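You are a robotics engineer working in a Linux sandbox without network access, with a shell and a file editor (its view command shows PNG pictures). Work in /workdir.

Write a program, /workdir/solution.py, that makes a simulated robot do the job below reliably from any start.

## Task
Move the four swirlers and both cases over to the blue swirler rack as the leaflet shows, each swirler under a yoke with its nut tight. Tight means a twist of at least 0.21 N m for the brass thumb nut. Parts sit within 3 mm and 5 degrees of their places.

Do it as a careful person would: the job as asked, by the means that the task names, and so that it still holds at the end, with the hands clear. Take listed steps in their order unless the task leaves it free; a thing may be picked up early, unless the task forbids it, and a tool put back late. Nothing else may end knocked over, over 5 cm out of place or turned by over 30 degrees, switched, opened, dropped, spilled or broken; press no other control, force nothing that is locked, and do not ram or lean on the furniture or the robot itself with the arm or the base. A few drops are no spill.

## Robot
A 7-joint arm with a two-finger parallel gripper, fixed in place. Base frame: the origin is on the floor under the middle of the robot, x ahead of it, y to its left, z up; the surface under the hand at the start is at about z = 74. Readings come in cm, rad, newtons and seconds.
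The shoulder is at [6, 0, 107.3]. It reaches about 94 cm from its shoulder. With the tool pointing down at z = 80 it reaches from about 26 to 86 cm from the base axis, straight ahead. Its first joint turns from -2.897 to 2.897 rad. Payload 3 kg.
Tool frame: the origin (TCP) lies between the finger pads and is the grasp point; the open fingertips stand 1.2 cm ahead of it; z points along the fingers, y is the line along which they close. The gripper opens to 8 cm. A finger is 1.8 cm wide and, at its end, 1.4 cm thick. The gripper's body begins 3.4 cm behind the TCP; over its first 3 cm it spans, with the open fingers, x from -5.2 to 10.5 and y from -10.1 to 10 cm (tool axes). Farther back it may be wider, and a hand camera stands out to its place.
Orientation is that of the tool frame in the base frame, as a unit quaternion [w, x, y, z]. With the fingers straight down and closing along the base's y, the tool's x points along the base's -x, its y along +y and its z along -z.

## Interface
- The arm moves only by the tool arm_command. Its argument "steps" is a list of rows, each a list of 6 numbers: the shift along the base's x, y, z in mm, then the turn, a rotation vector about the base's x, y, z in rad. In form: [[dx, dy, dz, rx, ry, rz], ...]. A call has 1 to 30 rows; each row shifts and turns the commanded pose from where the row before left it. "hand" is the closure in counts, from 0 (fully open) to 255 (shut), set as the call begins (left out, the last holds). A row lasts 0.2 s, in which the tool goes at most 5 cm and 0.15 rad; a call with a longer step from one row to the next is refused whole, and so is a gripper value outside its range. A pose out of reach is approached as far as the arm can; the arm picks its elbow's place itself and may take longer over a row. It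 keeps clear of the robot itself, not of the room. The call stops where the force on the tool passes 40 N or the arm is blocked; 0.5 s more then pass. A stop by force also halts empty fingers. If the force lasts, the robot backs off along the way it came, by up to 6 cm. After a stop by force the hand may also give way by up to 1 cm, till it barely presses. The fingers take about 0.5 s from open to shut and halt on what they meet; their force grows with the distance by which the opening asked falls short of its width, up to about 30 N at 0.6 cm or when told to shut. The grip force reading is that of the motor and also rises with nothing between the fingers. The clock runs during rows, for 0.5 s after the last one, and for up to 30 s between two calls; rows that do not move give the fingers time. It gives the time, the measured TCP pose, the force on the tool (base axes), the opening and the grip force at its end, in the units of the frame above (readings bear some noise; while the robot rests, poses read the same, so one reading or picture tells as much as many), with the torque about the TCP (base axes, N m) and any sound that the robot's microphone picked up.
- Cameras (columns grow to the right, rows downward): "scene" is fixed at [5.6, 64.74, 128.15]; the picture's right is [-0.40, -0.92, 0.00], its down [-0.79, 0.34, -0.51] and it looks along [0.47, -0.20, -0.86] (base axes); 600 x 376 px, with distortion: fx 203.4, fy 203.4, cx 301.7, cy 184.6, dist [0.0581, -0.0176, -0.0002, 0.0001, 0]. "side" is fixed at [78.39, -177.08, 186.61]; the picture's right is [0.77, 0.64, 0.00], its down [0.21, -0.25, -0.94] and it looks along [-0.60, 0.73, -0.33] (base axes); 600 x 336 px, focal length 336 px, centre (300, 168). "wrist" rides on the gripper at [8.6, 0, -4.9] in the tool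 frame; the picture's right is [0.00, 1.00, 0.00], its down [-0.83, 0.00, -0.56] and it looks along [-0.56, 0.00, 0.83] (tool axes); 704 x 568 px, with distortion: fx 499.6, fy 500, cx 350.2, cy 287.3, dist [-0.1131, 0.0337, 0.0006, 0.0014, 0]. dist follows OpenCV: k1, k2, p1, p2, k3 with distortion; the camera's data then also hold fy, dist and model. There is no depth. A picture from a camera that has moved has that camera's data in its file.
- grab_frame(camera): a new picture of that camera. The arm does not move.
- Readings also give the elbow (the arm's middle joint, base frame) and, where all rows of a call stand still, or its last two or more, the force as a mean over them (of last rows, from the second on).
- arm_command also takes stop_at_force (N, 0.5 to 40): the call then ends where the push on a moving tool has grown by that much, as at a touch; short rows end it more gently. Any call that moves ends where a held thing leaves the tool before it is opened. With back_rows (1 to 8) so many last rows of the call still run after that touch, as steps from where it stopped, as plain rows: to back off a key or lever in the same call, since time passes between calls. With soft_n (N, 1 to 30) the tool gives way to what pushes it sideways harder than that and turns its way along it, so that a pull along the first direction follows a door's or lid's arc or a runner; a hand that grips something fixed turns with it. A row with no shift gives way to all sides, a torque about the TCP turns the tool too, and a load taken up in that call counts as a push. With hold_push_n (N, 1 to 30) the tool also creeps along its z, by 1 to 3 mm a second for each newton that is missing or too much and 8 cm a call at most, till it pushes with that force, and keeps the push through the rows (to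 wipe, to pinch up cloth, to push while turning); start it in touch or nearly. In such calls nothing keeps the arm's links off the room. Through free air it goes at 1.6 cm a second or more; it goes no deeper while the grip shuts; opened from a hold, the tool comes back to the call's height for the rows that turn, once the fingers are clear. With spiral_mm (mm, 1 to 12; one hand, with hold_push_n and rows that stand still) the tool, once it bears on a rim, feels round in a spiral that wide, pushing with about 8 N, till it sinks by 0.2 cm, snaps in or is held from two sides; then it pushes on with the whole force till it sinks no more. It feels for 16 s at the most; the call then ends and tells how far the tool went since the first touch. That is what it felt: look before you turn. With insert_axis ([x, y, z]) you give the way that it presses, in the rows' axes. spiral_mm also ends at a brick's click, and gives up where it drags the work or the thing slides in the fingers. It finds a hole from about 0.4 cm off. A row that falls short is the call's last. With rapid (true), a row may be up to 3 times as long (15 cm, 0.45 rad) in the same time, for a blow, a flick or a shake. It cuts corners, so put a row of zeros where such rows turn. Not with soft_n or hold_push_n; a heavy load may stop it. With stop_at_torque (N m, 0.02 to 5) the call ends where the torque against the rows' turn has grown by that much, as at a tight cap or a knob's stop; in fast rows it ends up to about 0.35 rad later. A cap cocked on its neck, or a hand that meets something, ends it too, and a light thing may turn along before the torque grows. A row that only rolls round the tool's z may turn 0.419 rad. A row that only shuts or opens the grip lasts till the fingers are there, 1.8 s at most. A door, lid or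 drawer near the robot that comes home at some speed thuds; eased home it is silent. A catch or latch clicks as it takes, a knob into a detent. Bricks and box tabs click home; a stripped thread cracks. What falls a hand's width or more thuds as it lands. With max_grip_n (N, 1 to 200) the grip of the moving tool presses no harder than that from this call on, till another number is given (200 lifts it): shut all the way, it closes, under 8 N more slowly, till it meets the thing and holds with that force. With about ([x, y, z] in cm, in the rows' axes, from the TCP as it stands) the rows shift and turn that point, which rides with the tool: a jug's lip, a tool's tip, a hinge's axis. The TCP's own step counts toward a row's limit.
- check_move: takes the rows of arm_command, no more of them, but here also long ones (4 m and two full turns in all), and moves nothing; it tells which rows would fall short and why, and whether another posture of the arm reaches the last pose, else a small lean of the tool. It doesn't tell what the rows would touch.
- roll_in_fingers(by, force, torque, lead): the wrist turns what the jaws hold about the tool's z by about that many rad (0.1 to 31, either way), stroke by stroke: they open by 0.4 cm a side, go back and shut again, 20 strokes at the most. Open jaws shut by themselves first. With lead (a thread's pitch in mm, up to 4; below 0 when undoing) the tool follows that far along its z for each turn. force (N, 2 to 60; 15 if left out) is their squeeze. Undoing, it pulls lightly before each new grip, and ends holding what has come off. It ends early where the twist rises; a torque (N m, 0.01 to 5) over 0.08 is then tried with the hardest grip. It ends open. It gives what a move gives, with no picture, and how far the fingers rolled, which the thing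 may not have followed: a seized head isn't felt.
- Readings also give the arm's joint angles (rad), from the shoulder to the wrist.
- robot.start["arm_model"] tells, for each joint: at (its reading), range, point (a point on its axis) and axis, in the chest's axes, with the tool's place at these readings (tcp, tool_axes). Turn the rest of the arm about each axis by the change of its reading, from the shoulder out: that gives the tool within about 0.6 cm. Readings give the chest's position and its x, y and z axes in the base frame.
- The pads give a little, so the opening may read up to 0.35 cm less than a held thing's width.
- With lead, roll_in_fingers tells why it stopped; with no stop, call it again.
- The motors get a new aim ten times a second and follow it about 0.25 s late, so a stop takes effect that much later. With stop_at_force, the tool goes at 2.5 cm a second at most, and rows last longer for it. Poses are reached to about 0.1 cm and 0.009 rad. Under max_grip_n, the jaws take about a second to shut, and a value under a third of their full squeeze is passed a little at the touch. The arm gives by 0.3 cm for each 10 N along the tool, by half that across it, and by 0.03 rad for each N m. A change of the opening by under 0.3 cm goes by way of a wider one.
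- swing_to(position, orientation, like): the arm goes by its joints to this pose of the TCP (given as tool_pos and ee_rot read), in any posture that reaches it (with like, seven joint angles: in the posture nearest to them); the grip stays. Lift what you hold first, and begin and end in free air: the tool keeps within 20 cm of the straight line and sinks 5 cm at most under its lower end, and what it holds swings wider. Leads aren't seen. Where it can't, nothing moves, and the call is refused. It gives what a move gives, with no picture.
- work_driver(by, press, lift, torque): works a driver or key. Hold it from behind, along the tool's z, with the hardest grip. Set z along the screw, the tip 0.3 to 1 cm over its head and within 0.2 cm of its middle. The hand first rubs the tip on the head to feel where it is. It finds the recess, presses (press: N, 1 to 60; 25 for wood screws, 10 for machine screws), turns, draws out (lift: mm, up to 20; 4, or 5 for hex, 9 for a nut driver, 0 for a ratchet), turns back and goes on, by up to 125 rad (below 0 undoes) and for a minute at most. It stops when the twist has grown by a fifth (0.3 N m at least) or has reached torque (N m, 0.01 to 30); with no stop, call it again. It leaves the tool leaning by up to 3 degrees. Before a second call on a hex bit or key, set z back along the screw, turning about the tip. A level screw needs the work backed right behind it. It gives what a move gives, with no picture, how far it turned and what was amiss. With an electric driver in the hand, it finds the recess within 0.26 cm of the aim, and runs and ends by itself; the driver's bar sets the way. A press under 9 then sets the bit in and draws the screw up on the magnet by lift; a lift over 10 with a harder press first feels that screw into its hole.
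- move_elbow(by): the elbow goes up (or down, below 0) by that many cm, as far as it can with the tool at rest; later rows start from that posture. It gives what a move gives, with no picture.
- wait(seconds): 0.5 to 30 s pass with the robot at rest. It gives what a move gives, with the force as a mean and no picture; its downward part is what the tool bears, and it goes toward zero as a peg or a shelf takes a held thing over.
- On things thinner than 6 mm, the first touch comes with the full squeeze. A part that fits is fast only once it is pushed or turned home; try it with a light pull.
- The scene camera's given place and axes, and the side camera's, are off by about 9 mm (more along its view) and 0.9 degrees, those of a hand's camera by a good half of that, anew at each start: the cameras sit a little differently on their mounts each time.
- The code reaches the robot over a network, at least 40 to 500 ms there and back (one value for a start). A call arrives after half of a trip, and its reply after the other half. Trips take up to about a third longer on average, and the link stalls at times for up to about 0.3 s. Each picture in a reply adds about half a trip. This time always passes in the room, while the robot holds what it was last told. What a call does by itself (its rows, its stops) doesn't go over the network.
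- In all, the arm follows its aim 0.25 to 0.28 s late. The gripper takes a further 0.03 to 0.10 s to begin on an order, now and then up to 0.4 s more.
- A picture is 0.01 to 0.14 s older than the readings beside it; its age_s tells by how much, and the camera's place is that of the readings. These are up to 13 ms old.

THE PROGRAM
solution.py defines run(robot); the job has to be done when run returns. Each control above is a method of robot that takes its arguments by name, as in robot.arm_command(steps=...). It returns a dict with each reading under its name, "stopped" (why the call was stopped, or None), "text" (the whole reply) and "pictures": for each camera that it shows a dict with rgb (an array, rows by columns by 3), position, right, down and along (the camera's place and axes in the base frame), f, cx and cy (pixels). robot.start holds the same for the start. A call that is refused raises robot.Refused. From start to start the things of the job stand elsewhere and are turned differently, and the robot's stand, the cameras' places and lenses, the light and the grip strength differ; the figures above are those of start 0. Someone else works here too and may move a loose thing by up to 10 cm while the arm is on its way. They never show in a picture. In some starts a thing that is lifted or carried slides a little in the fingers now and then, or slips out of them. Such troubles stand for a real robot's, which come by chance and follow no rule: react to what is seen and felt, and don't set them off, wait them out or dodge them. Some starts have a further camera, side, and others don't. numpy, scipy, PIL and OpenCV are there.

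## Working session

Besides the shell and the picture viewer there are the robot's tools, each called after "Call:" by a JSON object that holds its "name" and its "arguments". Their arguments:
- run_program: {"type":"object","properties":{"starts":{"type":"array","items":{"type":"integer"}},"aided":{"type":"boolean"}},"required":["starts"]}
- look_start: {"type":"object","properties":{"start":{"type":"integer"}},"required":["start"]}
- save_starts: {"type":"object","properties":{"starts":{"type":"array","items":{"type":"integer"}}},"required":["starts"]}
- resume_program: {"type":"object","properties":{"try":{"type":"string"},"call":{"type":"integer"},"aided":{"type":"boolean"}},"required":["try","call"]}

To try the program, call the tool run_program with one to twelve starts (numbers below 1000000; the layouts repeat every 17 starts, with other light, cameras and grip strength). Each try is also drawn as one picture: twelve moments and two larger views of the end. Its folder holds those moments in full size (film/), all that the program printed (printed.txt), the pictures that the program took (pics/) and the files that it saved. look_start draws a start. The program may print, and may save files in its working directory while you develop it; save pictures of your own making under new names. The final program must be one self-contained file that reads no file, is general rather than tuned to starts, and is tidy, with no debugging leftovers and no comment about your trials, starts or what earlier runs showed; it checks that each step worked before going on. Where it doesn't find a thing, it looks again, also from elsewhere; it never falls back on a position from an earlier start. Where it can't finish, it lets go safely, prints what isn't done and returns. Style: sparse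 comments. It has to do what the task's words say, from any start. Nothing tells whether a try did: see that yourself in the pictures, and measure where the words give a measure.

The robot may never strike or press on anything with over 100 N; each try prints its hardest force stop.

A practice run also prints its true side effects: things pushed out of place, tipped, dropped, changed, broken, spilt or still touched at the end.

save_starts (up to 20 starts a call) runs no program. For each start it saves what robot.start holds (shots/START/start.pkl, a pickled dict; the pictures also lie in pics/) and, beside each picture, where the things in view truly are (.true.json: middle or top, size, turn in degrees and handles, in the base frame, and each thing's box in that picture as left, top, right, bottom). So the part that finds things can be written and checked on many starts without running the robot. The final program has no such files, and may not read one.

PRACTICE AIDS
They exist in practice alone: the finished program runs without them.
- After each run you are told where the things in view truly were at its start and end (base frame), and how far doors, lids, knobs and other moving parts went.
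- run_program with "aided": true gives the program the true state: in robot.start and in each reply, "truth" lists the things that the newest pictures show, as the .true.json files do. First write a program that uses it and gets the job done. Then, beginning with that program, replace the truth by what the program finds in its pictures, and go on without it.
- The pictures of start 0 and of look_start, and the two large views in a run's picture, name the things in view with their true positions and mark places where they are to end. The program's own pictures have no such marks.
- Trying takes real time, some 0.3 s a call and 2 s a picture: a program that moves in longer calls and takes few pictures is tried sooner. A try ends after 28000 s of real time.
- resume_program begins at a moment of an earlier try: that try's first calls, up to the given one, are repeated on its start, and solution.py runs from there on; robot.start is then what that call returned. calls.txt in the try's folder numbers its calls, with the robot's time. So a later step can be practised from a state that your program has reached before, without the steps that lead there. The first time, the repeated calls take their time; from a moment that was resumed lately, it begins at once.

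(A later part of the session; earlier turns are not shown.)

```bash
cd /workdir && head -c 29000 src/f_job.py
```

```text
# ---------------------------------------------------------------- the job

# How far each part travels from first meeting its seat until it is home.
DEPTHS = {"swirler": 1.0, "yoke": 3.2, "nut": STUD_Z - THREAD_Z, "pin case": 1.0, "target case": 1.0}
# Views of the rack: x of the point looked at, yaw, lean, distance. Views of the table: x, y, lean.
RACK_VIEWS = ((6, 0, -0.25, 21), (4, 0.8, 0, 22), (-2, 0.5, 0.45, 24), (2, -0.3, 0.45, 24), (-4, -0.8, 0.1, 22),
              (-6, 0, -0.25, 21))
TABLE_VIEWS = ((-35, 3, 0), (-33, -9, 0.3), (0, -10, 0.3), (29, -9, 0.3), (33, 3, 0))
# Views round a spot: yaw, lean.
SPOT_VIEWS = ((0, 0.5), (1.3, 0), (0, -0.15), (-1.3, 0), (-0.7, 0.25), (0.7, 0.25), (2.2, 0.15))
# The hand's swing to either side on a nut, and the twists to try on it in N m, all over the 0.21 asked for.
SWING, TWISTS = 0.6, (0.32, 0.32, 0.3, 0.28, 0.26, 0.25, 0.24, 0.23)


def facing(point, yaw, lean, distance):
    """The tool pose from which the hand camera looks at a point."""
    T = tool_pose((0, 0, 0), yaw, (0, lean))
    return nudged(T, point - apply(T, CAMERA + distance * np.array([-0.5, 0, 0.866])))


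class Job:
    def __init__(self, robot):
        self.robot, self.arm = robot, Arm(robot)
        self.mount, self.scene = np.eye(4), None
        self.part = self.grip = self.held = None

    @property
    def ahead(self):
        return yaw_of(self.scene.rack.T) + QUARTER

    def look(self):
        picture = self.robot.grab_frame(camera="wrist")["pictures"]["wrist"]
        shot = Shot(picture, self.mount, self.arm.tool, self.arm.opening)
        if self.scene:
            self.scene.note(shot)
        return shot

    def dropped(self):
        """Whether the held part is gone; it then counts as lost, somewhere below the hand."""
        part = self.part
        if not part or self.arm.opening > 0.6:
            return False
        part.T, part.score, self.part = self.arm.tool @ self.held, 0.0, None
        part.T[2, 3] -= part.points[:, 2].min() - self.scene.z
        return True

    def check(self, stopped):
        """Raises Trouble if the held part is gone or a move was cut short."""
        if self.dropped():
            raise Trouble("a part slipped out of the fingers")
        if stopped:
            raise Trouble(stopped)

    def way_to(self, goal, opening=None):
        if not self.part:
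            return route(self.scene, self.arm.aim, goal, opening)
        load = apply(self.held, self.part.shape.creases[::2, 0])
        least = clear_above(apply(self.arm.aim, load), self.arm.aim) - 0.2
        lifts = [nudged(self.arm.aim, (least + more) * UP) for more in range(5)]
        free = gaps(np.array([apply(T, load) for T in lifts]), self.scene.bodies(self.part)) > 0.5
        way = route(self.scene, lifts[free.argmax()], goal, self.arm.opening, load, self.part)
        return way and [lifts[free.argmax()]] + way

    def go(self, goal, opening=None):
        way = self.way_to(goal, opening)
        if way is None or not self.arm.reaches(*way):
            raise Trouble("there is no clear way for the arm")
        self.check(self.arm.move(*way, speed=16) if self.part else self.arm.move(*way, hand=closure(opening)))

    def gets_to(self, goal, opening=None):
        with suppress(Trouble):
            self.go(goal, opening)
            return True
        return False

    def home(self, roll=0.0, height=34, lean=0.0):
        front = bearing(apply(self.scene.rack.T, (0, -8, 0)))
        return from_polar(45, front, self.scene.z + height, 0, 0, lean) @ level(yaw=-roll)

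    def rest(self):
        """Takes the empty hand up in front of the rack, as upright as the arm's posture allows."""
        for _ in range(10):
            stands = itertools.product((0, to_polar(self.arm.aim)[3]), ((34, 0), (24, -0.35), (24, -0.6)))
            if any(self.gets_to(self.home(roll, *stand), self.arm.opening) for roll, stand in stands):
                return
            if self.arm.tool[2, 3] > self.scene.z + 20:
                return
            self.arm.move(nudged(self.arm.aim, 4 * UP), stop_at_force=8)
        raise Trouble("the hand could not be raised")

    def relax(self):
        """Gives a cramped arm its usual posture again."""
        if self.arm.cramped:
            dev("relax", self.arm.reading["joint angles"])
            self.rest()
            dev("raised", self.arm.reading["joint angles"], to_polar(self.arm.tool))
            self.arm.swing(self.home())
            dev("relaxed", self.arm.reading["joint angles"], self.arm.reading["stopped"])

    def visit(self, views):
        """Pictures from those of the views that can be reached."""
        for view in views:
            while spare_reach([view])[0] < 0.5 and to_polar(view)[0] > 50:
                view = from_polar(*to_polar(view) - np.eye(6)[0])
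            if spare_reach([view])[0] > 0 and np.min(room(self.scene, [view], 8)) > 1.5:
                self.relax()
                if self.gets_to(view, 8):
                    yield self.look()

    # ------------------------------------------------------------ finding things

    def find_rack(self):
        guesses = [guess for picture in self.robot.start["pictures"].values() for guess in rack_guesses(Shot(picture))]
        stands = [(np.clip(norm(place[:2] - SHOULDER[:2]) - 7, 32, 52), bearing(place))
                  for _, place in sorted(guesses, key=lambda guess: -guess[0])[:2]]
        for radius, around in stands + [(38, around) for around in (0, 0.4, 0.8, 1.2, 1.6, -0.4, -0.8, -1.2, -1.6)]:
            self.check(self.arm.move(from_polar(radius, around, TABLE_Z + 28, 0, 0, 0), arc=True, hand=0))
            shots = [self.look()]
            rack = match_rack(shots[0], TABLE_Z, 0.6)
            if rack is not None:
                break
        else:
            raise Trouble("the rack was not found")
        for x, yaw, lean, distance in RACK_VIEWS:
            self.check(self.arm.move(facing(apply(rack, (x, 0, 2.75)), yaw_of(rack) + QUARTER + yaw, lean, distance)))
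            shots.append(self.look())
        self.mount, rack = calibrate(shots, rack)
        self.scene = Scene(rack, shots)

    def table_views(self, yaw=0.0):
        return [tool_pose(apply(self.scene.frame, (x + 15 * yaw, y - 2, 29)), self.ahead + yaw, (0, lean))
                for x, y, lean in TABLE_VIEWS]

    def survey(self):
        shots = list(self.visit(self.table_views()))
        for shot, kind in itertools.product(shots, COUNTS):
            self.scene.discover(shot, kind)
        for shot in shots:
            self.scene.discover_pots(shot)
        for kind in COUNTS:
            self.seek(kind)

    def circle(self, spot):
        """Looks from all sides at a spot near which missing parts may lie."""
        shots = []
        for shot in self.visit(facing(spot, bearing(spot) + yaw, lean, 27) for yaw, lean in SPOT_VIEWS):
            shots.append(shot)
            if len(shots) == 3:
                self.scene.review(shots, spot)
            if len(shots) >= 3:
                for kind in filter(self.scene.missing, COUNTS):
                    self.scene.locate(shots, kind, spot)
                for kind in filter(self.scene.missing, COUNTS):
                    self.scene.discover(shot, kind)
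                if not any(map(self.scene.missing, COUNTS)):
                    return

    def seek(self, kind):
        """Looks for missing parts of a kind: where they last were, then all over the table."""
        def leads():
            yield from [part.middle for part in scene.parts if part.kind == kind and not part.score]
            for yaw in (0.5, -0.5):
                patches = []
                for shot in self.visit(view for view in self.table_views(yaw) if scene.missing(kind)):
                    scene.discover(shot, kind)
                    dev("seek", kind, scene.missing(kind))
                    patches += spots(shot, np.float32(scene.evidence(shot, kind) > 0.5), SHAPES[kind], scene.frame, FIELD)
                yield from [spot for _, spot in sorted(patches, key=lambda patch: -patch[0])[:2]]

        scene = self.scene
        for spot in leads():
            if scene.missing(kind):
                self.circle(spot)

    def spot(self, part):
        """Looks at a part; tells whether it still lies where it did."""
        before = part.points
        self.scene.track(self.look(), part)
        dev("spot", part.score, norm(part.points - before, axis=1).max(), part=part)
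        return part.score > 0 and norm(part.points - before, axis=1).max() < 0.6

    # ------------------------------------------------------------ handling parts

    def approach(self, part, tool, opening):
        """Brings the fingers to just over a part; tool is their goal in the part's frame."""
        view = lookout(self.scene, part, above(part, part.T @ tool), opening)
        for stand in [None] if view is None else [view, None]:
            self.go(above(part, part.T @ tool) if stand is None else stand, opening)
            if not self.spot(part):
                raise Trouble(f"the {part.kind} is not where it was")

    def take(self, part, grip):
        self.approach(part, grip.tool, grip.opening)
        top = self.arm.aim
        stopped = self.arm.creep(part.T @ grip.tool, 0.3, stop_at_force=6)
        if not stopped:
            self.arm.grip(0)
        dev("closed", self.arm.opening, self.arm.reading["gripper_force"], self.arm.reading["contact_force"])
        if stopped or abs(self.arm.opening - grip.width + 0.1) > 0.35:
            self.arm.grip(grip.opening)
            self.arm.move(top)
            part.score = 0.0
            raise Trouble(f"the fingers missed the {part.kind}")
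        self.part, self.grip = part, grip
        self.held = nudged(grip.held, apply(inv(self.arm.tool), self.arm.aim[:3, 3]) * [1, 0, 1])
        self.gauge(CLOSING)

    def gauge(self, spread):
        """Measures how the held part sits in the fingers; returns how far it has moved in them."""
        shot, part = self.look(), self.part
        part.T = shot.tool @ self.held
        before = part.points
        self.scene.track_held(shot, part, spread)
        self.held = inv(shot.tool) @ part.T
        dev("gauge", part.score, norm(part.points - before, axis=1).max(), part=part)
        return norm(part.points - before, axis=1).max()

    def put(self, base, place, depth):
        """Lowers the held part to its place in the frame of the body base, and lets go of it."""
        def over(height):
            return nudged(base.T @ place @ inv(self.held), height * UP)

        def height():
            return self.arm.tool[2, 3] - over(0)[2, 3]

        self.go(over(max(depth + 0.9, 1.3)))
        for _ in range(3):
            for _ in range(3):
                if self.gauge(SLIDING) < 0.3:
                    break
                self.check(self.arm.move(over(depth + 0.9), speed=6))
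            self.check(self.arm.creep(over(depth + 0.3), 0.12))
            self.arm.creep(over(-0.35), 0.15, stop_at_force=5)
            dev("lowered", height(), (self.arm.tool - over(0))[:2, 3], self.arm.reading["contact_force"])
            for options in ({}, {"spiral_mm": 3}, {"spiral_mm": 4})[int(height() > depth - 0.1):]:
                self.check(None)
                if height() > 0.25 and depth:
                    self.arm.press(**options)
                    dev("felt", options, height(), (self.arm.tool - over(0))[:2, 3], self.arm.reading["contact_force"])
            self.check(None)
            if height() < 0.25 or not depth:
                return self.release()
            self.check(self.arm.creep(nudged(self.arm.tool, (depth + 0.9 - height()) * UP), 0.4))
        raise Trouble(f"the {self.part.kind} would not go home")

    def release(self):
        part, self.part = self.part, None
        part.T = self.arm.tool @ self.held
        part.score = SURE if tilt_of(part.T) < 0.1 else 0.0
        self.arm.creep(self.arm.tool)
        self.arm.grip(self.grip.width + 0.8)
        self.check(self.arm.creep(above(part, self.arm.aim), 0.5))

    def draw_out(self, part):
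        """Slides a part out of a corner under one fingertip; tells whether there was a way to try it."""
        for _, tool in presses(self.scene, part)[:20]:
            shift = way_out(self.scene, part, tool)
            if shift is not None and self.arm.reaches(tool) and self.way_to(nudged(tool, UP), 8):
                break
        else:
            return False
        dev("draw", _, to_polar(tool), shift)
        tool = inv(part.T) @ tool
        self.approach(part, tool, 8)
        if self.arm.creep(nudged(part.T @ tool, -0.5 * UP), 0.1, stop_at_force=3):
            dev("pressed", (self.arm.tool - part.T @ tool)[:3, 3], self.arm.reading["contact_force"])
            self.arm.press()
            self.arm.creep(nudged(self.arm.aim, shift), 0.3, hold_push_n=5, insert_axis=[0, 0, -1])
            dev("drawn", self.arm.reading["contact_force"], self.arm.reading["stopped"])
            part.T = nudged(part.T, shift)
        self.check(self.arm.creep(nudged(self.arm.aim, 1.3 * UP), 0.4))
        self.spot(part)
        return True

    def make_room(self, part):
        """Moves the nearest of the other loose parts away from a part, if they are what is in the way."""
        others = [other for kind in COUNTS for other in self.scene.loose(kind) if 0 < apart(other.T, part.T) < 22]
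        cleared = copy.copy(self.scene)
        cleared.parts = [other for other in self.scene.parts if other not in others]
        if plans(cleared, part, [], cleared.clearings(part)) or cleared.stands(part) and presses(cleared, part):
            for other in sorted(others, key=lambda other: apart(other.T, part.T)):
                cost, grip, end = self.plan(other, [], part)
                if cost < np.inf:
                    self.take(other, grip)
                    return self.put(Body(None, end), np.eye(4), 0)
        raise Trouble(f"the {part.kind} is out of the hand's reach")

    def plan(self, part, goals, shun=None):
        for cost, grip, end in plans(self.scene, part, goals, self.scene.clearings(part, shun))[:8]:
            tool = part.T @ grip.tool
            if self.arm.reaches(tool, end @ inv(grip.held)) and self.way_to(above(part, tool), grip.opening):
                return cost, grip, end
        return np.inf, None, None

    def choose(self, goals):
        """The part that is easiest to move next, with the cost, grip and end of the move."""
        best = None
        parts = [part for kind in goals for part in self.scene.loose(kind)]
        fallen = [part for part in parts if not self.scene.stands(part)]
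        for part in sorted(fallen or parts, key=lambda part: norm(part.middle - SHOULDER)):
            plan = (part, *self.plan(part, turns_of(part.kind, self.scene.rack.T @ goals[part.kind])))
            best = min(best or plan, plan, key=lambda plan: plan[1])
            if best[1] < 1:
                break
        if best is None:
            raise Trouble(f"no further {' or '.join(goals)} was found")
        dev("plan", best[1], best[2] and to_polar(best[0].T @ best[2].tool), best[2] and best[2].width, part=best[0])
        return best

    def confirm(self, part, place):
        """Looks whether a part is in its place on the rack."""
        at = apply(self.scene.rack.T @ place, part.shape.middle)
        for shot in self.visit(facing(at, self.ahead + yaw, 0, 17) for yaw in (0, 0.5, -0.5)):
            if self.scene.in_place(shot, part, place):
                return
        part.score = 0.0
        raise Trouble(f"the {part.kind} is not seen in its place")

    def advance(self, goals):
        """Makes one move toward one of the goals; returns the part if that has brought it to its place."""
        for kind, place in goals.items():
            self.seek(kind)
            for part in self.scene.loose(kind):
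                if Body(part.shape, self.scene.rack.T @ place).distance(part.points).max() < 0.25:
                    return part
        self.relax()
        part, cost, grip, end = self.choose(goals)
        if cost > (3.2 if self.scene.stands(part) else 12) and part.kind != "swirler" and self.draw_out(part):
            return None
        if grip is None:
            return self.make_room(part)
        place = inv(self.scene.rack.T) @ end
        self.take(part, grip)
        if apart(place, goals[part.kind]) > 0.1:
            return self.put(Body(None, end), np.eye(4), 0)
        self.put(self.scene.rack, place, DEPTHS[part.kind])
        return part

    def bring(self, goals):
        """Brings one part to the place on the rack that goals gives for its kind."""
        troubles = []
        for _ in range(25):
            try:
                if part := self.advance(goals):
                    self.confirm(part, goals[part.kind])
                    return part
            except Trouble as trouble:
                dev("TROUBLE", str(trouble))
                troubles.append(str(trouble))
                if troubles.count(str(trouble)) > 3:
                    raise
                self.put_aside()
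        raise Trouble(f"no {' or '.join(goals)} could be brought to its place")

    def put_aside(self):
        """Sets down what the fingers hold: on a free spot of the table if there is a way to one."""
        if not self.part:
            return
        self.held = self.grip.held
        for ends in stopovers(self.part, self.scene.clearings(self.part)) + [self.grip.origin]:
            cost, end = best_end(self.scene, self.part, self.grip, ends)
            if cost < np.inf and self.gets_to(nudged(end @ inv(self.held), 3 * UP)) or not self.part:
                break
        if self.part and not self.dropped():
            drop = apply(self.arm.aim @ self.held, self.part.shape.creases[:, 0])[:, 2].min() - self.scene.z
            self.arm.creep(nudged(self.arm.aim, -drop * UP), 0.3, stop_at_force=10)
            self.release()

    def tighten(self, nut, x):
        """Runs a nut down its stud, stroke by stroke, and twists it tight."""
        def at(swing, z=7.0):
            return tool_pose(apply(self.scene.rack.T, (x, POST_Y, z)), self.ahead + swing)

        def stroke(step, torque):
            arm.follow([arm.aim] + between(arm.aim, at(SWING), span(0, 1, 1 / 3)[1:]), hand=closure(3.6))
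            if step < 0.1:
                arm.grip(0)
            stopped = arm.follow([at(-swing) for swing in span(-SWING, SWING, step)], hand=255, stop_at_torque=torque)
            dev("stroke" if step > 0.1 else "twist", torque, to_polar(arm.tool)[3] - to_polar(at(SWING))[3], arm.opening, arm.reading["moment"][2], arm.force, stopped and stopped[:50])
            if abs(arm.opening - 2.7) > 0.35:
                raise Trouble("the nut is not between the fingers")
            return "torque" in (stopped or "")

        arm = self.arm
        self.go(at(SWING, 10), 3.8)
        try:
            self.check(arm.creep(at(SWING), 0.35, stop_at_force=6))
            seated = any(stroke(0.4, 0.12) for _ in range(60))
            if not (seated and any(stroke(0.045, twist) for twist in TWISTS)):
                raise Trouble("the nut did not come tight")
        finally:
            arm.grip(3.8)
            arm.creep(nudged(arm.aim, 3 * UP), 0.6)
        self.confirm(nut, level(x, POST_Y, YOKE_Z))

    def fasten(self, x):
        """Puts a nut on a stud and tightens it."""
        nut = self.bring({"nut": level(x, POST_Y, THREAD_Z)})
        try:
            self.tighten(nut, x)
        except Trouble as trouble:
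            dev("TROUBLE", str(trouble))
            self.overview()
            self.tighten(nut, x)

    def overview(self):
        views = (facing(apply(self.scene.rack.T, (x, 0, 4)), self.ahead, 0.15, 26) for x in (-8, 8))
        return list(self.visit(views))

    def inspect(self):
        """Looks whether every part has stayed in its place."""
        shots = self.overview()
        for part in self.scene.parts:
            place = part.place
            if not any(self.scene.in_place(shot, part, place) for shot in shots):
                self.confirm(part, place)

    def steps(self):
        """The leaflet's steps in their order, each with its name."""
        def case():
            del pockets[self.bring(pockets).kind]

        pockets = {kind: level(x, 0, PLATE_Z, QUARTER) for kind, x in POCKETS.items()}
        seats = list(enumerate(SEATS, 1))
        return ([("finding the rack", self.find_rack), ("finding the parts", self.survey)]
                + [(f"swirler {n}", partial(self.bring, {"swirler": level(x, 0, PLATE_Z)})) for n, x in seats]
                + [(f"yoke {n}", partial(self.bring, {"yoke": level(x, 0, POST_Z, QUARTER)})) for n, x in seats]
                + [(f"nut {n}", partial(self.fasten, x)) for n, x in seats]
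                + [("case 1", case), ("case 2", case), ("the last check", self.inspect)])

    def withdraw(self):
        """Lets go, and takes the hand up and away from the work."""
        if self.scene:
            self.put_aside()
            self.rest()


def run(robot):
    job = Job(robot)
    steps = job.steps()
    try:
        while steps:
            steps[0][1]()
            del steps[0]
    except (Trouble, robot.Refused) as trouble:
        print(f"Stopped: {trouble}. Not done: {', '.join(name for name, _ in steps)}.")
    else:
        print("All parts are in their places and the nuts are tight.")
    try:
        job.withdraw()
    except (Trouble, robot.Refused) as trouble:
        print(f"The hand is not clear of the work: {trouble}.")
```

```bash
cd /workdir && cat src/d_scene.py; cat tmp/fk.py; cat tmp/lib.py; cat tmp/mkres.py; cat tmp/dev.py
```

```text
# ---------------------------------------------------------------- the scene

FIELD = (58, 28)
SURE = 0.55
PAD = 0.3
# How freely a held part may have shifted and turned, in the tool's axes.
CLOSING = np.array([0.1, 0.08, 0.02, 0.01, 0.015, 0.08])
SLIDING = np.array([0.05, 0.04, 0.1, 0.01, 0.015, 0.08])
SWINGING = np.array([0.25, 0.05, 0.3, 0.03, 0.3, 0.15])


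class Scene:
    """What is known of the table: the rack, the parts and what stands in the way."""

    def __init__(self, rack, shots):
        self.rack, self.frame = Body(RACK, rack), rack @ level(0, 2)
        self.parts, self.pots = [], []
        front = apply(rack, lattice(span(-25, 25, 1), span(-14, -8, 1), [0]))
        self.table = np.median(np.concatenate([sample(shot.rgb, shot.project(front))[in_view(shot, front, ())]
                                               for shot in shots]), axis=0)
        self.cells = apply(self.frame, lattice(*(span(-half, half, 1) for half in FIELD), [0]))
        self.bare = np.zeros(len(self.cells), bool)
        shifts = lattice(span(-4, 4, 0.2), span(-1, 1, 0.2), [0]) @ rack[:3, :3].T
        leaflet = search(shots[0], LEAFLET, [rack @ pose((0, 10.3, 4.1), (1.082, 0, 0))], shifts)[1]
        self.leaflet = Body(LEAFLET_ROOM, fit(shots, LEAFLET, leaflet, 0.3 * ON_TABLE, reach=0.5))
        self.backdrop = Body(BACKDROP, rack)
        self.fixed = [self.rack, self.leaflet, self.backdrop, Body(PEDESTAL, np.eye(4))]

    @property
    def z(self):
        return self.frame[2, 3]

    @property
    def plan(self):
        return np.float32(self.bare).reshape(2 * FIELD[0] + 1, -1)

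    def bodies(self, but=None):
        return [body for body in self.fixed + self.pots + self.parts if body is not but]

    def found(self):
        return [part for part in self.parts if part.score]

    def screens(self, part):
        """The bodies that may hide some of the part."""
        return self.fixed[:3] + [p for p in self.found() if p is not part and apart(p.T, part.T) < 14]

    def loose(self, kind):
        return [part for part in self.found() if part.kind == kind and not part.placed]

    def stands(self, part):
        """Whether a part stands upright on the table."""
        return tilt_of(part.T) < 0.1 and abs(part.points[:, 2].max() - self.z - part.shape.high[2]) < 0.3

    def missing(self, kind):
        return COUNTS[kind] - sum(part.kind == kind for part in self.found())

    def move_rack(self, T):
        for part in self.parts:
            if part.placed:
                part.T = T @ inv(self.rack.T) @ part.T
        self.rack.T = T

    def note(self, shot):
        """Takes in the rack's place and the bare table from a new picture."""
        shot.tints = shot.colours(self.table)
        self.bare |= sample(shot.tints["table"] * shot.free, shot.project(self.cells)) > 0.9
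        rack, count = fit_rack(shot, self.rack.T, (0.6, 0.3, 0.12))
        if count >= 4:
            self.move_rack(rack)
        elif (rack := match_rack(shot, self.z, 0.2)) is not None:
            self.move_rack(rack)

    def rate(self, shot, part, T):
        return likeness(shot, shot.tints[part.kind], part.shape, T, self.screens(part))

    def track(self, shot, part):
        """Follows a part that lies near its last place; its score falls to 0 if it isn't there."""
        yaws = [0] if part.kind in ROUND and tilt_of(part.T) < 0.1 else span(-0.15, 0.15, 0.05)
        guess = search(shot, part.shape, [nudged(part.T, turn=yaw * UP) for yaw in yaws], square(1, 0.2))[1]
        fits = [fit([shot], part.shape, T, ON_TABLE, others=self.screens(part)) for T in (part.T, guess)]
        score, T = max(((self.rate(shot, part, T)[0], T) for T in fits), key=lambda rated: rated[0])
        part.T, part.score = (T, score) if score > 0.8 * SURE else (part.T, 0.0)

    def in_place(self, shot, part, place):
        """Whether the picture shows a part at a place in the rack's frame; the part then counts as placed."""
        home = self.rack.T @ place
        T = fit([shot], part.shape, home, 0.2 * ON_TABLE, others=self.screens(part), reach=0.2)
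        score = self.rate(shot, part, T)[0]
        part.place = None
        if score > 0.4 and apart(T, home) < 0.3 and norm(turn_between(T, home)) < 0.08:
            part.T, part.score, part.place = T, score, place
        dev("confirm", score, apart(T, home), part=part)
        return part.placed

    def track_held(self, shot, part, spread):
        """Follows a part that may have slid or swung in the fingers."""
        pads = shot.tool @ level(z=PAD)

        def best(xs, zs, pitches, spread):
            yaws = span(-0.18, 0.18, 0.03) if part.kind == "yoke" else [0]
            poses = [pads @ pose(turn=turn) @ inv(pads) @ part.T for turn in lattice([0], pitches, yaws)]
            guess = search(shot, part.shape, poses, lattice(xs, [0], zs) @ pads[:3, :3].T, 0.2)[1]
            fits = [fit([shot], part.shape, part.T, spread, pads, start=T) for T in (part.T, guess)]
            rated = [(self.rate(shot, part, T), T) for T in fits]
            return max((((score - 0.4) * seen, score, T) for (score, seen), T in rated), key=lambda found: found[0])

        found = best(span(-0.15, 0.15, 0.15), span(-0.15, 0.6, 0.15), [0], spread)
        if found[1] < 0.72 and spread is not CLOSING:
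            other = best(span(-0.75, 0.75, 0.15), span(-0.6, 1.05, 0.15), span(-0.56, 0.56, 0.07), SWINGING)
            if other[0] > 1.2 * max(found[0], 0) and other[1] > found[1] + 0.05:
                found = other
        _, part.score, part.T = found

    def discover(self, shot, kind):
        """Adds the parts of a kind that the picture shows standing on the table."""
        shape = SHAPES[kind]
        colour = shot.tints[kind] * shot.free * (1 - self.leaflet.silhouette(shot))
        yaws = [0] if kind in ROUND else np.arange(0, np.pi, np.pi / 30)
        shifts = square(1.25, 0.25) if shape.high[2] < 2 else square(2.7, 0.3)
        for _, spot in spots(shot, colour, shape, self.frame, FIELD):
            cost, T = search(shot, shape, [level(*spot, yaw) for yaw in yaws], shifts)
            if cost < 0.7:
                T = fit([shot], shape, T, ON_TABLE)
                score, seen = likeness(shot, shot.tints[kind], shape, T, self.fixed[:3])
                self.admit(Body(shape, T, kind, score * min(seen + 0.1, 1)))

    def review(self, shots, near):
        """Follows the loose parts near a point; those that the pictures fail to show count as lost."""
        for part in [part for part in self.found() if not part.placed and norm(part.middle - near) < 16]:
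            ratings = [self.rate(shot, part, part.T) for shot in shots]
            if max([score for score, seen in ratings if seen > 0.7], default=1) < SURE:
                self.track(shots[np.argmax(ratings, axis=0)[1]], part)

    def evidence(self, shot, kind):
        """1 where a picture has a kind's colour and nothing known explains that, -1 where it clearly lacks it."""
        def covered(bodies):
            mask = np.max([body.silhouette(shot) for body in [self.leaflet, *self.pots, *bodies]], axis=0)
            return cv2.dilate(mask, np.ones((5, 5), np.uint8))

        alike = [part for part in self.found() if part.kind == kind or {part.kind, kind} <= GREY]
        colour = cv2.morphologyEx(shot.tints[kind], cv2.MORPH_CLOSE, np.ones((9, 9), np.uint8))
        return np.float32(shot.free * np.where(colour, 1 - 0.75 * covered(alike), covered(self.found()) - 1.0))

    def locate(self, shots, kind, near):
        """Adds a part that has fallen near a point, however it lies, from pictures taken all round it."""
        shape, axes = SHAPES[kind], (span(-15, 15, 0.3), span(-15, 15, 0.3), span(-0.6, 12, 0.3))
        cells = lattice(*axes) + [*near[:2], self.z]
        taken = np.min([body.distance(cells, 0) for body in self.fixed + self.pots + self.found()]
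                       + [cells[:, 2] - self.z], axis=0) < -0.1
        table = cv2.morphologyEx(np.pad(self.plan, 13), cv2.MORPH_CLOSE, np.ones((25, 25), np.uint8))
        on_table = sample(table, (apply(inv(self.frame), cells)[:, :2] + FIELD + 13)[:, ::-1])
        worth = np.mean([sample(self.evidence(shot, kind), shot.project(cells)) for shot in shots], axis=0)
        worth = (np.minimum(worth, on_table) - 3 * taken).reshape([len(axis) for axis in axes])
        best = Body(shape, pose(near), kind)
        for T in itertools.islice(fill(cells, worth, shape), 25):
            best = max(best, self.settle(shots, Body(shape, T, kind)), key=lambda part: part.score)
            if best.score > 0.8:
                break
        dev("locate", len(shots), best.score, part=best)
        self.admit(best)

    def settle(self, shots, part):
        """Fits a roughly known part to several pictures, and rates it."""
        if part.kind not in ROUND and tilt_of(part.T) > 1.9:
            part.T = part.T @ pose(2 * part.shape.middle, (np.pi, 0, 0))
        for reach in (0.6, 0.3):
            part.T = fit(shots, part.shape, part.T, ANYHOW, pose(part.middle), self.screens(part), reach)
        if part.kind in ROUND:
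            part.T = part.T @ level(yaw=np.arctan2(part.T[2, 1], part.T[2, 0]))
        if self.stands(part):
            flat = level(*part.middle[:2], self.z, yaw_of(part.T))
            part.T = fit(shots, part.shape, flat, ON_TABLE, others=self.screens(part))
        scores, seen = np.transpose([self.rate(shot, part, part.T) for shot in shots])
        gap = min(part.points[:, 2].min() - self.z, *(body.distance(part.points).min() for body in self.screens(part)))
        part.score = scores @ seen / max(seen.sum(), 1.5) * (gap < 1.5)
        return part

    def admit(self, new):
        """Takes in a part that is seen surely enough, in place of a lost one or of those that it overlaps."""
        same = [part for part in self.parts if part.kind == new.kind]
        rivals = [part for part in self.found() if part.distance(apply(new.T, new.shape.inside), 0).min() < -0.2]
        if not rivals and len(same) == COUNTS[new.kind]:
            rivals = [min(same, key=lambda part: (part.placed, part.score, apart(part.T, new.T)))]
        if new.score > SURE and all(new.score > part.score and not part.placed for part in rivals):
            self.parts = [part for part in self.parts if part not in rivals] + [new]

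    def discover_pots(self, shot):
        for score, spot in spots(shot, shot.tints["pot"] * shot.free, POT_FOOT, self.frame, FIELD):
            around = sample(shot.tints["table"], shot.project(spot + rim(0, 0, 0, 0, 6.5, 0, 1)[0])).mean()
            if score > 0.6 and around > 0.45 and all(body.distance(spot[None] + UP) > 3 for body in self.bodies()):
                self.pots.append(Body(POT, pose(spot)))

    def clearings(self, part, shun=None):
        """Places on the bare table with room round them, the roomiest and handiest first."""
        cells = self.cells[cv2.blur(self.plan, (11, 11), borderType=cv2.BORDER_CONSTANT).ravel() > 0.85]
        room = np.min([body.distance(cells + 0.5 * UP, 12) for body in self.bodies(part)], axis=0)
        worth = (np.minimum(room, 9) - 0.2 * abs(norm(cells[:, :2] - SHOULDER[:2], axis=1) - 55)
                 - 0.05 * norm(cells - part.middle, axis=1))
        if shun:
            worth += np.minimum(norm(cells - shun.middle, axis=1), 28)
        found = []
        for cell in cells[np.argsort(-worth)]:
            if len(found) < 6 and all(norm(cell - other) > 5 for other in found):
                found.append(cell)
        return found
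exec(open('/workdir/tmp/lib.py').read())
M=pickle.load(open('/workdir/shots/0/start.pkl','rb'))['arm_model']
def fk(q):
    T=np.eye(4)
    for a,p,ax,qq in zip(M['at'],M['point'],M['axis'],q):
        T=T@pose(p,np.array(ax)*(qq-a))@pose(-np.array(p))
    E=pose(M['tcp']); E[:3,:3]=np.array(M['tool_axes']).T
    return level(z=107.3)@T@E
def line(a,b):
    Ts=[fk(q) for q in np.linspace(a,b,21)]; P=np.array([T[:3,3] for T in Ts]); L=np.linspace(P[0],P[-1],50)
    print('ends',P[0].round(1),P[-1].round(1),'dev',norm(P[:,None]-L,axis=2).min(1).max().round(1),'sink',(min(P[0,2],P[-1,2])-P[:,2].min()).round(1),'tilt',max(tilt_of(T@DOWN) for T in Ts).round(2))
if __name__=='__main__':
    line([2.69,0.27,-2.09,2.56,-1.82,-0.37,1.72],[0.79,-0.30,0.10,2.37,0.04,1.07,-0.03])
    line([0.53,0.28,0.48,2.04,2.88,-0.57,-2.88],[0.81,-0.08,0.12,2.64,0.03,0.28,-0.02])
    line([0.53,0.28,0.48,2.04,2.88,-0.57,-2.88],[0.79,-0.30,0.10,2.37,0.04,1.07,-0.03])
    line([1.83,-0.47,-0.85,2.36,-0.39,1.15,0.30],[0.79,-0.30,0.10,2.37,0.04,1.07,-0.03])
import sys,glob,pickle
sys.path.insert(0,'/workdir/tmp')
from mont import mont
for _f in sorted(glob.glob('/workdir/src/[a-z]_*.py')): exec(compile(open(_f).read(),_f,'exec'))
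np.set_printoptions(precision=3,suppress=True,linewidth=170)
def bgr(shot): return np.ascontiguousarray(shot.rgb[...,::-1]).astype(np.uint8)
KIND={'small swirler':'swirler','neck yoke':'yoke','brass thumb nut':'nut','pin case':'pin case','target case':'target case'}
def true_parts(truth):
    out=[]
    for t in truth or ():
        if t['name'] in KIND and 'centre' in t:
            c=t['centre']; out.append((KIND[t['name']],level(c[0],c[1],t['foot_top_z'][0],np.radians(t['yaw']+90)),t))
    return out
def shot_of(l): return Shot(l['pic'],l['mount'],l['tool'],l['opening'])
def draw(shot,items,centre=None,size=None,k=None,out=360,others=(),gain=1):
    if centre is None: centre=apply(items[0][1],items[0][0].middle)
    if k is None: k=out/(size or 1.25*norm(items[0][0].high-items[0][0].low))/pixels_per_cm(shot,pose(centre))
    c=shot.project(centre); M=np.array([[k,0,out/2-k*c[0]],[0,k,out/2-k*c[1]]])
    im=cv2.warpAffine(bgr(shot),M,(out,out),flags=cv2.INTER_CUBIC); im=(255*(im/255.)**gain).astype(np.uint8)
    for shape,T in items:
        P,t=edges_in(shot,shape,T); s=in_view(shot,P,others)
        if s.sum()<1: continue
        uv,n=shot.across(P[s],t[s]); w=max(0.06*pixels_per_cm(shot,T),1.3); o,su=shot.find_edges(uv,n,w)
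        for p,ok in zip(uv,(su>0)&(abs(o)<w)): cv2.circle(im,tuple(((p*k+M[:,2])*8).round().astype(int)),8,(0,255,0) if ok else (255,0,255),-1,cv2.LINE_AA,3)
    return im
MOUNT16=pose((-0.038,0.283,-0.744),(0.0041,0.0007,0.0009)); RACK16=level(54.824,9.849,74.01,-1.5699)
def old_shot(run,n):
    d=pickle.load(open(f'/workdir/runs/{run}_start16/{n}.pkl','rb')); r=d['last']; w,x,y,z=r['ee_rot']
    return Shot(d['pictures']['wrist'],MOUNT16,pose(r['tool_pos'],Rotation.from_quat([x,y,z,w]).as_rotvec()),r['opening']),d.get('truth')
def layout_logs():
    out={}
    for f in sorted(glob.glob('/workdir/runs/01[02]_*/log.pkl')): out[int(f.split('start')[1].split('/')[0])%17]=f
    return dict(sorted(out.items()))
def true_scene(f):
    L=pickle.load(open(f,'rb')); S=[shot_of(l) for l in L]; sc=Scene(L[0]['rack'],S[:7])
    for s in S: sc.note(s)
    for k,T,_ in true_parts([t for l in L for t in l['truth']]):
        if all(apart(T,p.T)>1 for p in sc.parts): T[2,3]=sc.z; sc.parts.append(Body(SHAPES[k],T,k,1))
    for s in S[7:]: sc.discover_pots(s)
    return sc
def dev(*a,**k): pass
def load(run,start):
    return pickle.load(open(f'/workdir/runs/{run}_start{start}/dev.pkl','rb'))
def scene_of(l):
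    st=l['state']; sc=Scene.__new__(Scene); sc.rack=Body(RACK,l['rack']); sc.frame=st['frame']; sc.table=st['table']
    sc.cells=apply(sc.frame, lattice(*(span(-half, half, 1) for half in FIELD), [0])); sc.bare=np.unpackbits(st['bare'])[:len(sc.cells)]>0
    sc.leaflet=Body(LEAFLET_ROOM,st['leaflet']); sc.pots=[Body(POT,T) for T in st['pots']]
    sc.fixed=[sc.rack,sc.leaflet,Body(BACKDROP,sc.frame@level(0,-2)),Body(PEDESTAL,np.eye(4))]; sc.backdrop=sc.fixed[2]; sc.parts=[]; sc.held=None
    for k,T,s,p,h in st['parts']:
        b=Body(SHAPES[k],T.copy(),k,s); b.place=inv(sc.rack.T)@T if p else None; sc.parts.append(b)
        if h: sc.held=b
    return sc
def pic(l):
    p=dict(l['pic']); p['rgb']=cv2.imdecode(p['png'],1); s=Shot(p,l['mount'],l['tool'],l['opening'])
    if l['state']: s.tints=s.colours(l['state']['table'])
    return s
import sys,pickle,base64,zlib,json,numpy as np
out=[]
for a in sys.argv[1:]:
    r,s,c=a.split(':'); c=int(c); D=pickle.load(open(f'/workdir/runs/{r}_start{s}/dev.pkl','rb'))
    l=[p for p in D['pics'] if p['call']<=c][-1]; st=l['state']; o=[x[2] for x in D['calls'][:c] if x[0]=='arm_command'][-1]
    L=lambda x:None if x is None else np.asarray(x).tolist()
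    out.append(dict(pos=o['tool_pos'],mount=L(l['mount']),rack=L(l['rack']),table=L(st['table']),frame=L(st['frame']),leaflet=L(st['leaflet']),bare=L(st['bare']),pots=L(st['pots']),held=L(st['held']),parts=[(k,L(T),float(sc),bool(p),bool(h)) for k,T,sc,p,h in st['parts']]))
blob=base64.b64encode(zlib.compress(json.dumps(out).encode())).decode()
open('/workdir/tmp/x_res.py','w').write(f'''

import json,zlib,base64,types
_S=json.loads(zlib.decompress(base64.b64decode({blob!r})))
def run(robot):
    A=np.array; st=min(_S,key=lambda s:norm(A(s['pos'])-robot.start['tool_pos'])); job=Job(robot); job.mount=A(st['mount'])
    job.scene=sc=Scene.__new__(Scene); sc.rack=Body(RACK,A(st['rack'])); sc.frame=A(st['frame']); sc.table=A(st['table'])
    sc.cells=apply(sc.frame, lattice(*(span(-half, half, 1) for half in FIELD), [0])); sc.bare=np.unpackbits(A(st['bare'],np.uint8))[:len(sc.cells)]>0
    sc.leaflet=Body(LEAFLET_ROOM,A(st['leaflet'])); sc.pots=[Body(POT,A(T)) for T in st['pots']]
    sc.fixed=[sc.rack,sc.leaflet,Body(BACKDROP,sc.frame@level(0,-2)),Body(PEDESTAL,np.eye(4))]; sc.backdrop=sc.fixed[2]; sc.parts=[]; it=None
    for k,T,s,p,h in st['parts']:
        b=Body(SHAPES[k],A(T),k,s); b.place=inv(sc.rack.T)@b.T if p else None; sc.parts.append(b)
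        if h:
            it=b; job.held=A(st['held']); b.T=job.arm.tool@job.held
            if job.arm.reading['gripper_force']>10: job.part=b; job.grip=types.SimpleNamespace(held=job.held,width=job.arm.opening+0.1)
            else: b.T[2,3]-=2
    if job.part and not job.arm.cramped:
        job.put(sc.rack,level(-3.4,POST_Y,THREAD_Z,yaw_of(inv(sc.rack.T)@it.T)-1.18),DEPTHS['nut'])
    job.put_aside()
    dev('overview',len(job.overview()),job.arm.reading['joint angles']); job.withdraw(); print(_Dev.lines)
''')


# ---- development harness
import pickle, traceback, time
class _Dev: pics=[]; events=[]; calls=[]; truth=None; t=0; job=None; lines=[]
_KIND={'small swirler':'swirler','neck yoke':'yoke','brass thumb nut':'nut','pin case':'pin case','target case':'target case'}
def _fmt(a):
    if isinstance(a,(float,np.floating)): return f'{a:.2f}'
    if isinstance(a,(list,tuple,np.ndarray)): return '['+' '.join(_fmt(x) for x in a)+']'
    return str(a)
def dev(*args,part=None):
    line=f'{_Dev.t:.0f}s c{len(_Dev.calls)} p{len(_Dev.pics)-1} '+' '.join(_fmt(a) for a in args)
    if part is not None:
        line+=f' | {part.kind} {_fmt(apply(inv(_Dev.job.scene.rack.T),part.middle))} tilt {np.degrees(tilt_of(part.T)):.0f}'
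        tr=[t for t in _Dev.truth or () if _KIND.get(t['name'])==part.kind and 'centre' in t]
        if tr and args[0]!='plan':
            t=min(tr,key=lambda t:norm(t['centre']-part.middle)); line+=f" err {_fmt(part.middle-t['centre'])} truetilt {t.get('tilt')}"
            if part.kind not in ROUND: line+=f" dyaw {np.degrees(wrap(yaw_of(part.T)-np.radians(t['yaw']+90),np.pi)):.1f}"
        _Dev.events.append((args[0],len(_Dev.pics)-1,part.kind,part.T.copy()))
    _Dev.lines.append(line)
class _Robot:
    def __init__(s,r): s.r=r; s.start=r.start; s.Refused=r.Refused
    def __getattr__(s,n):
        def call(**k):
            try: out=getattr(s.r,n)(**k); j=_Dev.job
            except s.Refused as e: dev('NOTE refused',n,str(e)[:300]); raise
            _Dev.calls.append((n,k,{a:b for a,b in out.items() if a not in('pictures','truth')})); _Dev.t=out.get('t',_Dev.t)
            if n=='grab_frame':
                _Dev.truth=out.get('truth'); p=dict(out['pictures'][k['camera']]); p['png']=cv2.imencode('.png',p.pop('rgb'))[1]
                _Dev.pics.append(dict(pic=p,truth=_Dev.truth,tool=j.arm.tool,opening=j.arm.opening,mount=j.mount,rack=j.scene and j.scene.rack.T,call=len(_Dev.calls),
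                    state=j.scene and dict(table=j.scene.table,frame=j.scene.frame,leaflet=j.scene.leaflet.T,bare=np.packbits(j.scene.bare),pots=[b.T for b in j.scene.pots],aim=j.arm.aim,held=j.held,parts=[(b.kind,b.T.copy(),b.score,b.placed,b is j.part) for b in j.scene.parts])))
            elif n!='check_move':
                extra=[l for l in out['text'].splitlines() if 'sound' in l.lower() or 'heard' in l.lower()]
                st=out.get('stopped')
                if st and 'as much as was asked' not in st and 'amount asked' not in st: extra.append(st)
                if extra: dev('NOTE',*extra)
            return out
        return call
_run,_init=run,Job.__init__
def _hook(s,r): _init(s,r); _Dev.job=s
Job.__init__=_hook
def run(robot):
    try: _run(_Robot(robot))
    except Exception: dev('CRASH',traceback.format_exc()); print(traceback.format_exc()[-300:])
    finally:
        open('dev.txt','w').write('\n'.join(_Dev.lines)+'\n')
        pickle.dump(dict(pics=_Dev.pics,events=_Dev.events,calls=_Dev.calls),open('dev.pkl','wb'))
```

```bash
cd /workdir && cat src/b_parts.py | head -130; cat tmp/dry.py; cat tmp/calls.py; cat tmp/v.sh tmp/ev.sh
```

```text
# ---------------------------------------------------------------- shapes

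def block(half_x, half_y, foot, top, x=0.0, y=0.0):
    return x, y, half_x, half_y, 0.0, foot, top


def disc(radius, foot, top, x=0.0, y=0.0):
    return x, y, 0.0, 0.0, radius, foot, top


def beyond(a, b):
    return np.hypot(np.maximum(a, 0), np.maximum(b, 0)) + np.minimum(np.maximum(a, b), 0)


def rim(x, y, half_x, half_y, radius, z, step):
    """Points round a level outline, and their outward normals."""
    if radius:
        normals = np.exp(1j * span(0, 2 * np.pi, min(step / radius, 0.4))[1:])
        points = radius * normals
    else:
        sides = [(1j ** k, out + 1j * t) for k, (out, half) in enumerate([(half_x, half_y), (half_y, half_x)] * 2)
                 for t in span(0.2 - half, half - 0.2, step)]
        normals, points = np.array([(normal, normal * point) for normal, point in sides]).T
    return (np.c_[x + points.real, y + points.imag, np.full(len(points), z)],
            np.c_[normals.real, normals.imag, np.zeros(len(points))])


class Shape:
    """Upright blocks and discs, less some holes; marks are outlines drawn on it."""

    def __init__(self, solids, holes=(), marks=(), step=0.3):
        self.prisms, self.count = np.array([*solids, *holes], np.float32), len(solids)
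        self.marks, self.step = marks, step
        x, y, half_x, half_y, radius, foot, top = np.array(solids).T
        self.low = np.array([(x - half_x - radius).min(), (y - half_y - radius).min(), foot.min()])
        self.high = np.array([(x + half_x + radius).max(), (y + half_y + radius).max(), top.max()])
        self.middle = (self.low + self.high) / 2

    def distance(self, points, within=np.inf):
        """Signed distance from the surface; above within it is only a lower bound."""
        gaps = np.maximum(self.low - points, points - self.high).max(-1)
        near = gaps < within
        px, py, pz = np.float32(points[near].T[..., None])
        x, y, half_x, half_y, radius, foot, top = self.prisms.T
        each = beyond(beyond(abs(px - x) - half_x, abs(py - y) - half_y) - radius, np.maximum(foot - pz, pz - top))
        gaps[near] = np.maximum(each[:, :self.count].min(1), -each[:, self.count:].min(1, initial=np.inf))
        return gaps

    @cached_property
    def inside(self):
        points = lattice(*(span(low + 0.2, high - 0.2, 2 * self.step) for low, high in zip(self.low, self.high)))
        return points[self.distance(points) < -0.15]

    @cached_property
    def stencils(self):
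        """Filters that answer to the shape's plan, turned in steps, on a half-centimetre grid."""
        axis = np.arange(-9, 9.1, 0.5)
        cells = lattice(axis, axis, [0.4 * self.high[2]]).reshape(len(axis), -1, 3)
        plans = [self.distance(apply(level(yaw=yaw), cells)) for yaw in np.arange(0, np.pi, np.pi / 18)]
        masks = [(plan < 0.1, (plan > 0.7) & (plan < 2.2)) for plan in plans]
        return [body / body.sum() - around / around.sum() for body, around in masks]

    @cached_property
    def creases(self):
        """Rows of point, tangent and outward direction along the sharp edges and marks."""
        rows = []
        for *plan, foot, top in self.prisms:
            for z in (foot, top):
                points, normals = rim(*plan, z, self.step)
                ways = np.array([a * normals + b * UP for a in (-1, 1) for b in (-1, 1)])
                solid = self.distance(points + 0.02 * ways) < 0
                outward = -(ways * solid[..., None]).sum(0)
                rows += list(np.stack([points, np.cross(UP, normals), outward], 1)[solid.sum(0) % 2 == 1])
            x, y, half_x, half_y, radius = plan
            for a, b, z in () if radius else lattice((-1, 1), (-1, 1), span(foot, top, self.step)[1:-1]):
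                rows.append([(x + a * half_x, y + b * half_y, z), UP, (a, b, 0)])
        for *plan, _, top in self.marks:
            rows += [[point, np.cross(UP, normal), UP] for point, normal in zip(*rim(*plan, top, self.step))]
        return np.array(rows)

    def edges(self, eye):
        """Points and tangents of the edges that can be seen from eye."""
        rows = [self.creases]
        for x, y, _, _, radius, foot, top in self.prisms[:self.count]:
            toward = complex(eye[0] - x, eye[1] - y)
            for side in (-1, 1) if 0 < radius < 0.7 * abs(toward) else ():
                out = np.exp(1j * (np.angle(toward) + side * np.arccos(radius / abs(toward))))
                rows.append([[(x + radius * out.real, y + radius * out.imag, z), UP, (out.real, out.imag, 0)]
                             for z in span(foot + 0.15, top - 0.15, self.step)])
        points, tangents, outward = np.concatenate(rows).transpose(1, 0, 2)
        seen = ~self.hides(points + 0.015 * outward, eye)
        return points[seen], tangents[seen]

    def hides(self, points, eye, depth=0.0):
        way = points + np.geomspace(0.05, 12, 22)[:, None, None] * unit(eye - points)
        return (self.distance(way, 0) < -depth).any(0)


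CASE = [block(3.4, 2.1, 0, 3), block(3.46, 2.16, 2.65, 3.75)]
SHAPES = {
    "swirler": Shape([disc(2.4, 0, 2.8), disc(1.28, 1, 6.17)], [disc(0.84, -1, 6.171)], [disc(2.12, 2.8, 2.8)]),
    "yoke": Shape([disc(1.9, 0, 1), block(POST_Y, 0.63, 0, 1), disc(1, 0, 1, -POST_Y), disc(1, 0, 1, POST_Y)],
                  [disc(radius, -0.001, 1.001, x) for radius, x in ((1.42, 0), (0.54, -POST_Y), (0.54, POST_Y))]),
    "nut": Shape([disc(1.355, 0.53, 1.6), disc(0.8, 0, 1)], [disc(0.46, -0.001, 1.601)], step=0.15),
    "pin case": Shape(CASE, marks=[block(0.68, 1.85, 3.8, 3.8)]),
    "target case": Shape(CASE, marks=[block(0.68, 1.85, 3.8, 3.8)]),
}
RACK = Shape([block(20.5, 6.4, 0, PLATE_Z)] + [block(13.3, 1, 0, 2.7, 0, y) for y in (-POST_Y, POST_Y)]
             + [block(2.68, 3.98, 0, 2.5, x) for x in POCKETS.values()]
             + [prism for x in SEATS for prism in (disc(2.9, 0, 2.5, x), disc(0.8, 0, POST_Z, x, -POST_Y),
                                                   disc(0.8, 0, POST_Z, x, POST_Y), disc(0.4, 0, 6, x, -POST_Y),
                                                   disc(0.4, 0, STUD_Z, x, POST_Y))],
             [block(2.28, 3.58, PLATE_Z, 2.6, x) for x in POCKETS.values()] + [disc(2.5, PLATE_Z, 2.6, x) for x in SEATS])
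# The riser under the leaflet and the wall behind it, in the rack's frame.
BACKDROP = Shape([block(22.3, 10, 0, 4.15, 0, 20.2), block(100, 5, 0, 100, 0, 34.8)])
LEAFLET = Shape([block(21, 14.85, -0.2, 0, 0, 14.85)], marks=[block(20, 13.85, 0, 0, 0, 14.85)], step=0.8)
LEAFLET_ROOM = Shape([block(21.1, 15, -1.2, 0.1, 0, 14.85)])
POT_FOOT, POT = Shape([disc(4, 0, 1)]), Shape([disc(5, 0, 10.5)])
PEDESTAL = Shape([disc(12.5, 0, 125, SHOULDER[0])])

COUNTS = {"swirler": 4, "yoke": 4, "nut": 4, "pin case": 1, "target case": 1}
ROUND, GREY = {"swirler", "nut"}, {"swirler", "yoke", "target case"}
QUARTER = np.pi / 2


class Body:
    def __init__(self, shape, T, kind=None, score=0.0):
        self.shape, self.T, self.kind, self.score = shape, T, kind, score
exec(open('/workdir/tmp/lib.py').read())
import time,os
from multiprocessing import Pool
class FakeArm(Arm):
    def __init__(s,T): s.aim=T; s.op=8; s.reading={'contact_force':[0,0,0],'gripper_force':30,'moment':[0,0,0],'stopped':None,'joint angles':[0]*7}; s.job=None; s.rows=0
    tool=property(lambda s:s.aim); opening=property(lambda s:s.op)
    def follow(s,poses,**o):
        s.rows+=len(poses)+3
        if 'hand' in o: s.op=8*(1-o['hand']/255) or s.job.w
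        s.aim=poses[-1]
        if o.get('stop_at_force')==5: s.aim=nudged(s.aim,0.35*UP); return 'stop'
        if o.get('stop_at_force')==3: s.aim=nudged(s.aim,0.5*UP); return 'stop'
        if "stop_at_torque" in o: return "torque"
    def reaches(s,*g): return True
class Dry(Job):
    def spot(s,p): return True
    def gauge(s,sp): return 0
    def take(s,p,g): s.w=g.width-0.1; Job.take(s,p,g)
    def tighten(s,n,x): s.w=2.7; Job.tighten(s,n,x)
    def look(s): return None
    def way_to(s,g,o=None):
        t=time.time(); w=Job.way_to(s,g,o)
        if s.part and w and os.environ.get('WAYS') or time.time()-t>4: LOG.append(f'    way {s.part and s.part.kind} {time.time()-t:.1f}s '+' '.join(','.join(map(str,apply(inv(s.scene.rack.T),T[:3,3]).round().astype(int))) for T in w or ()))
        return w
    def seek(s,*k):
        for p in s.scene.parts:
            if not p.score: p.score=1; next(s.visit([facing(p.middle,bearing(p.middle)+y,0.25,30) for y in (0,.8,-.8)]+s.table_views()))
    def confirm(s,part,place):
        at = apply(s.scene.rack.T @ place, part.shape.middle)
        next(s.visit(facing(at, s.ahead + yaw, 0, 17) for yaw in (0, 0.5, -0.5))); part.T=s.scene.rack.T@place; part.place=place
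LOG=[]
def dev(*a,part=None):
    if a[0]=='plan' and a[1]>1: LOG.append(f"  {part.kind} {apply(inv(J.scene.rack.T),part.middle)[:2].round(0)} cost {a[1]:.2f} {None if a[2] is None else a[2][3:].round(2)} w {a[3]}")
    if a[0] in('TROUBLE','draw'): LOG.append('  '+' '.join(str(np.round(x,2)) if not isinstance(x,str) else x for x in a))
def one(k):
    global J
    LOG.clear(); t0=time.time(); sc=true_scene(layout_logs()[k]); J=j=Dry.__new__(Dry); j.scene=sc; j.part=None; j.arm=FakeArm(j.table_views()[-1]); j.arm.job=j
    try:
        for x in SEATS: j.bring({"swirler": level(x, 0, PLATE_Z)})
        for x in SEATS: j.bring({"yoke": level(x, 0, POST_Z, QUARTER)})
        for x in SEATS: j.tighten(j.bring({"nut": level(x, POST_Y, THREAD_Z)}), x)
        pockets = {kind: level(x, 0, PLATE_Z, QUARTER) for kind, x in POCKETS.items()}
        while pockets: del pockets[j.bring(pockets).kind]
    except Trouble as e: LOG.append(f'FAILED {e}')
    return f'layout {k} {time.time()-t0:.0f}s rows {j.arm.rows}\n'+'\n'.join(dict.fromkeys(LOG))
if __name__=='__main__':
    for r in Pool(2).imap(one,[int(a) for a in sys.argv[1:]] or range(17)): print(r,flush=True)
import sys,pickle,numpy as np
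np.set_printoptions(precision=2,suppress=True,linewidth=200)
D=pickle.load(open(f'/workdir/runs/{sys.argv[1]}_start{sys.argv[2]}/dev.pkl','rb'))
for i in range(int(sys.argv[3]),int(sys.argv[4])+1):
    n,k,o=D['calls'][i-1]; k=dict(k); st=np.array(k.pop('steps',[[0]*6]))
    if n in('grab_frame','check_move'): print(i,n); continue
    print(i,len(st),st.sum(0),k,'t',o['t'],o['tool_pos'],'F',o['contact_force'],'M',o['moment'],'op',o['opening'],o['gripper_force'],(o['stopped'] or '')[8:60], o['joint angles'] if len(sys.argv)>5 else '')
#!/bin/bash
# view dev.txt compactly: v.sh run start [from] [to]
cut -c1-200 /workdir/runs/$1_start$2/dev.txt | grep -v ' stroke ' | sed 's/ truetilt 0//; s/ tilt 0//; s/; the commanded pose.*//; s/stopped in row/row/' | sed -n "${3:-1},${4:-400}p"
#!/bin/bash
r=$1; shift; for s in "$@"; do echo "== $s"; /workdir/tmp/v.sh $r $s 1 3000 | grep -E "${PAT:-DROP|locate|TROUBLE|draw |NOTE|relax|plan ([2-9]|1[0-9]|inf)|FAILED|CRASH}" | grep -v 'sank and\|slipped' | awk '{k=$4 $5 $6 $7; if(k!=p&&k!=q)print; q=p; p=k}' | sed 's/ err \[[^]]*\]//; s/ dyaw.*//; s/\(\.[0-9]\)[0-9] /\1 /g' | cut -c1-130 | head -${N:-24}; done
```

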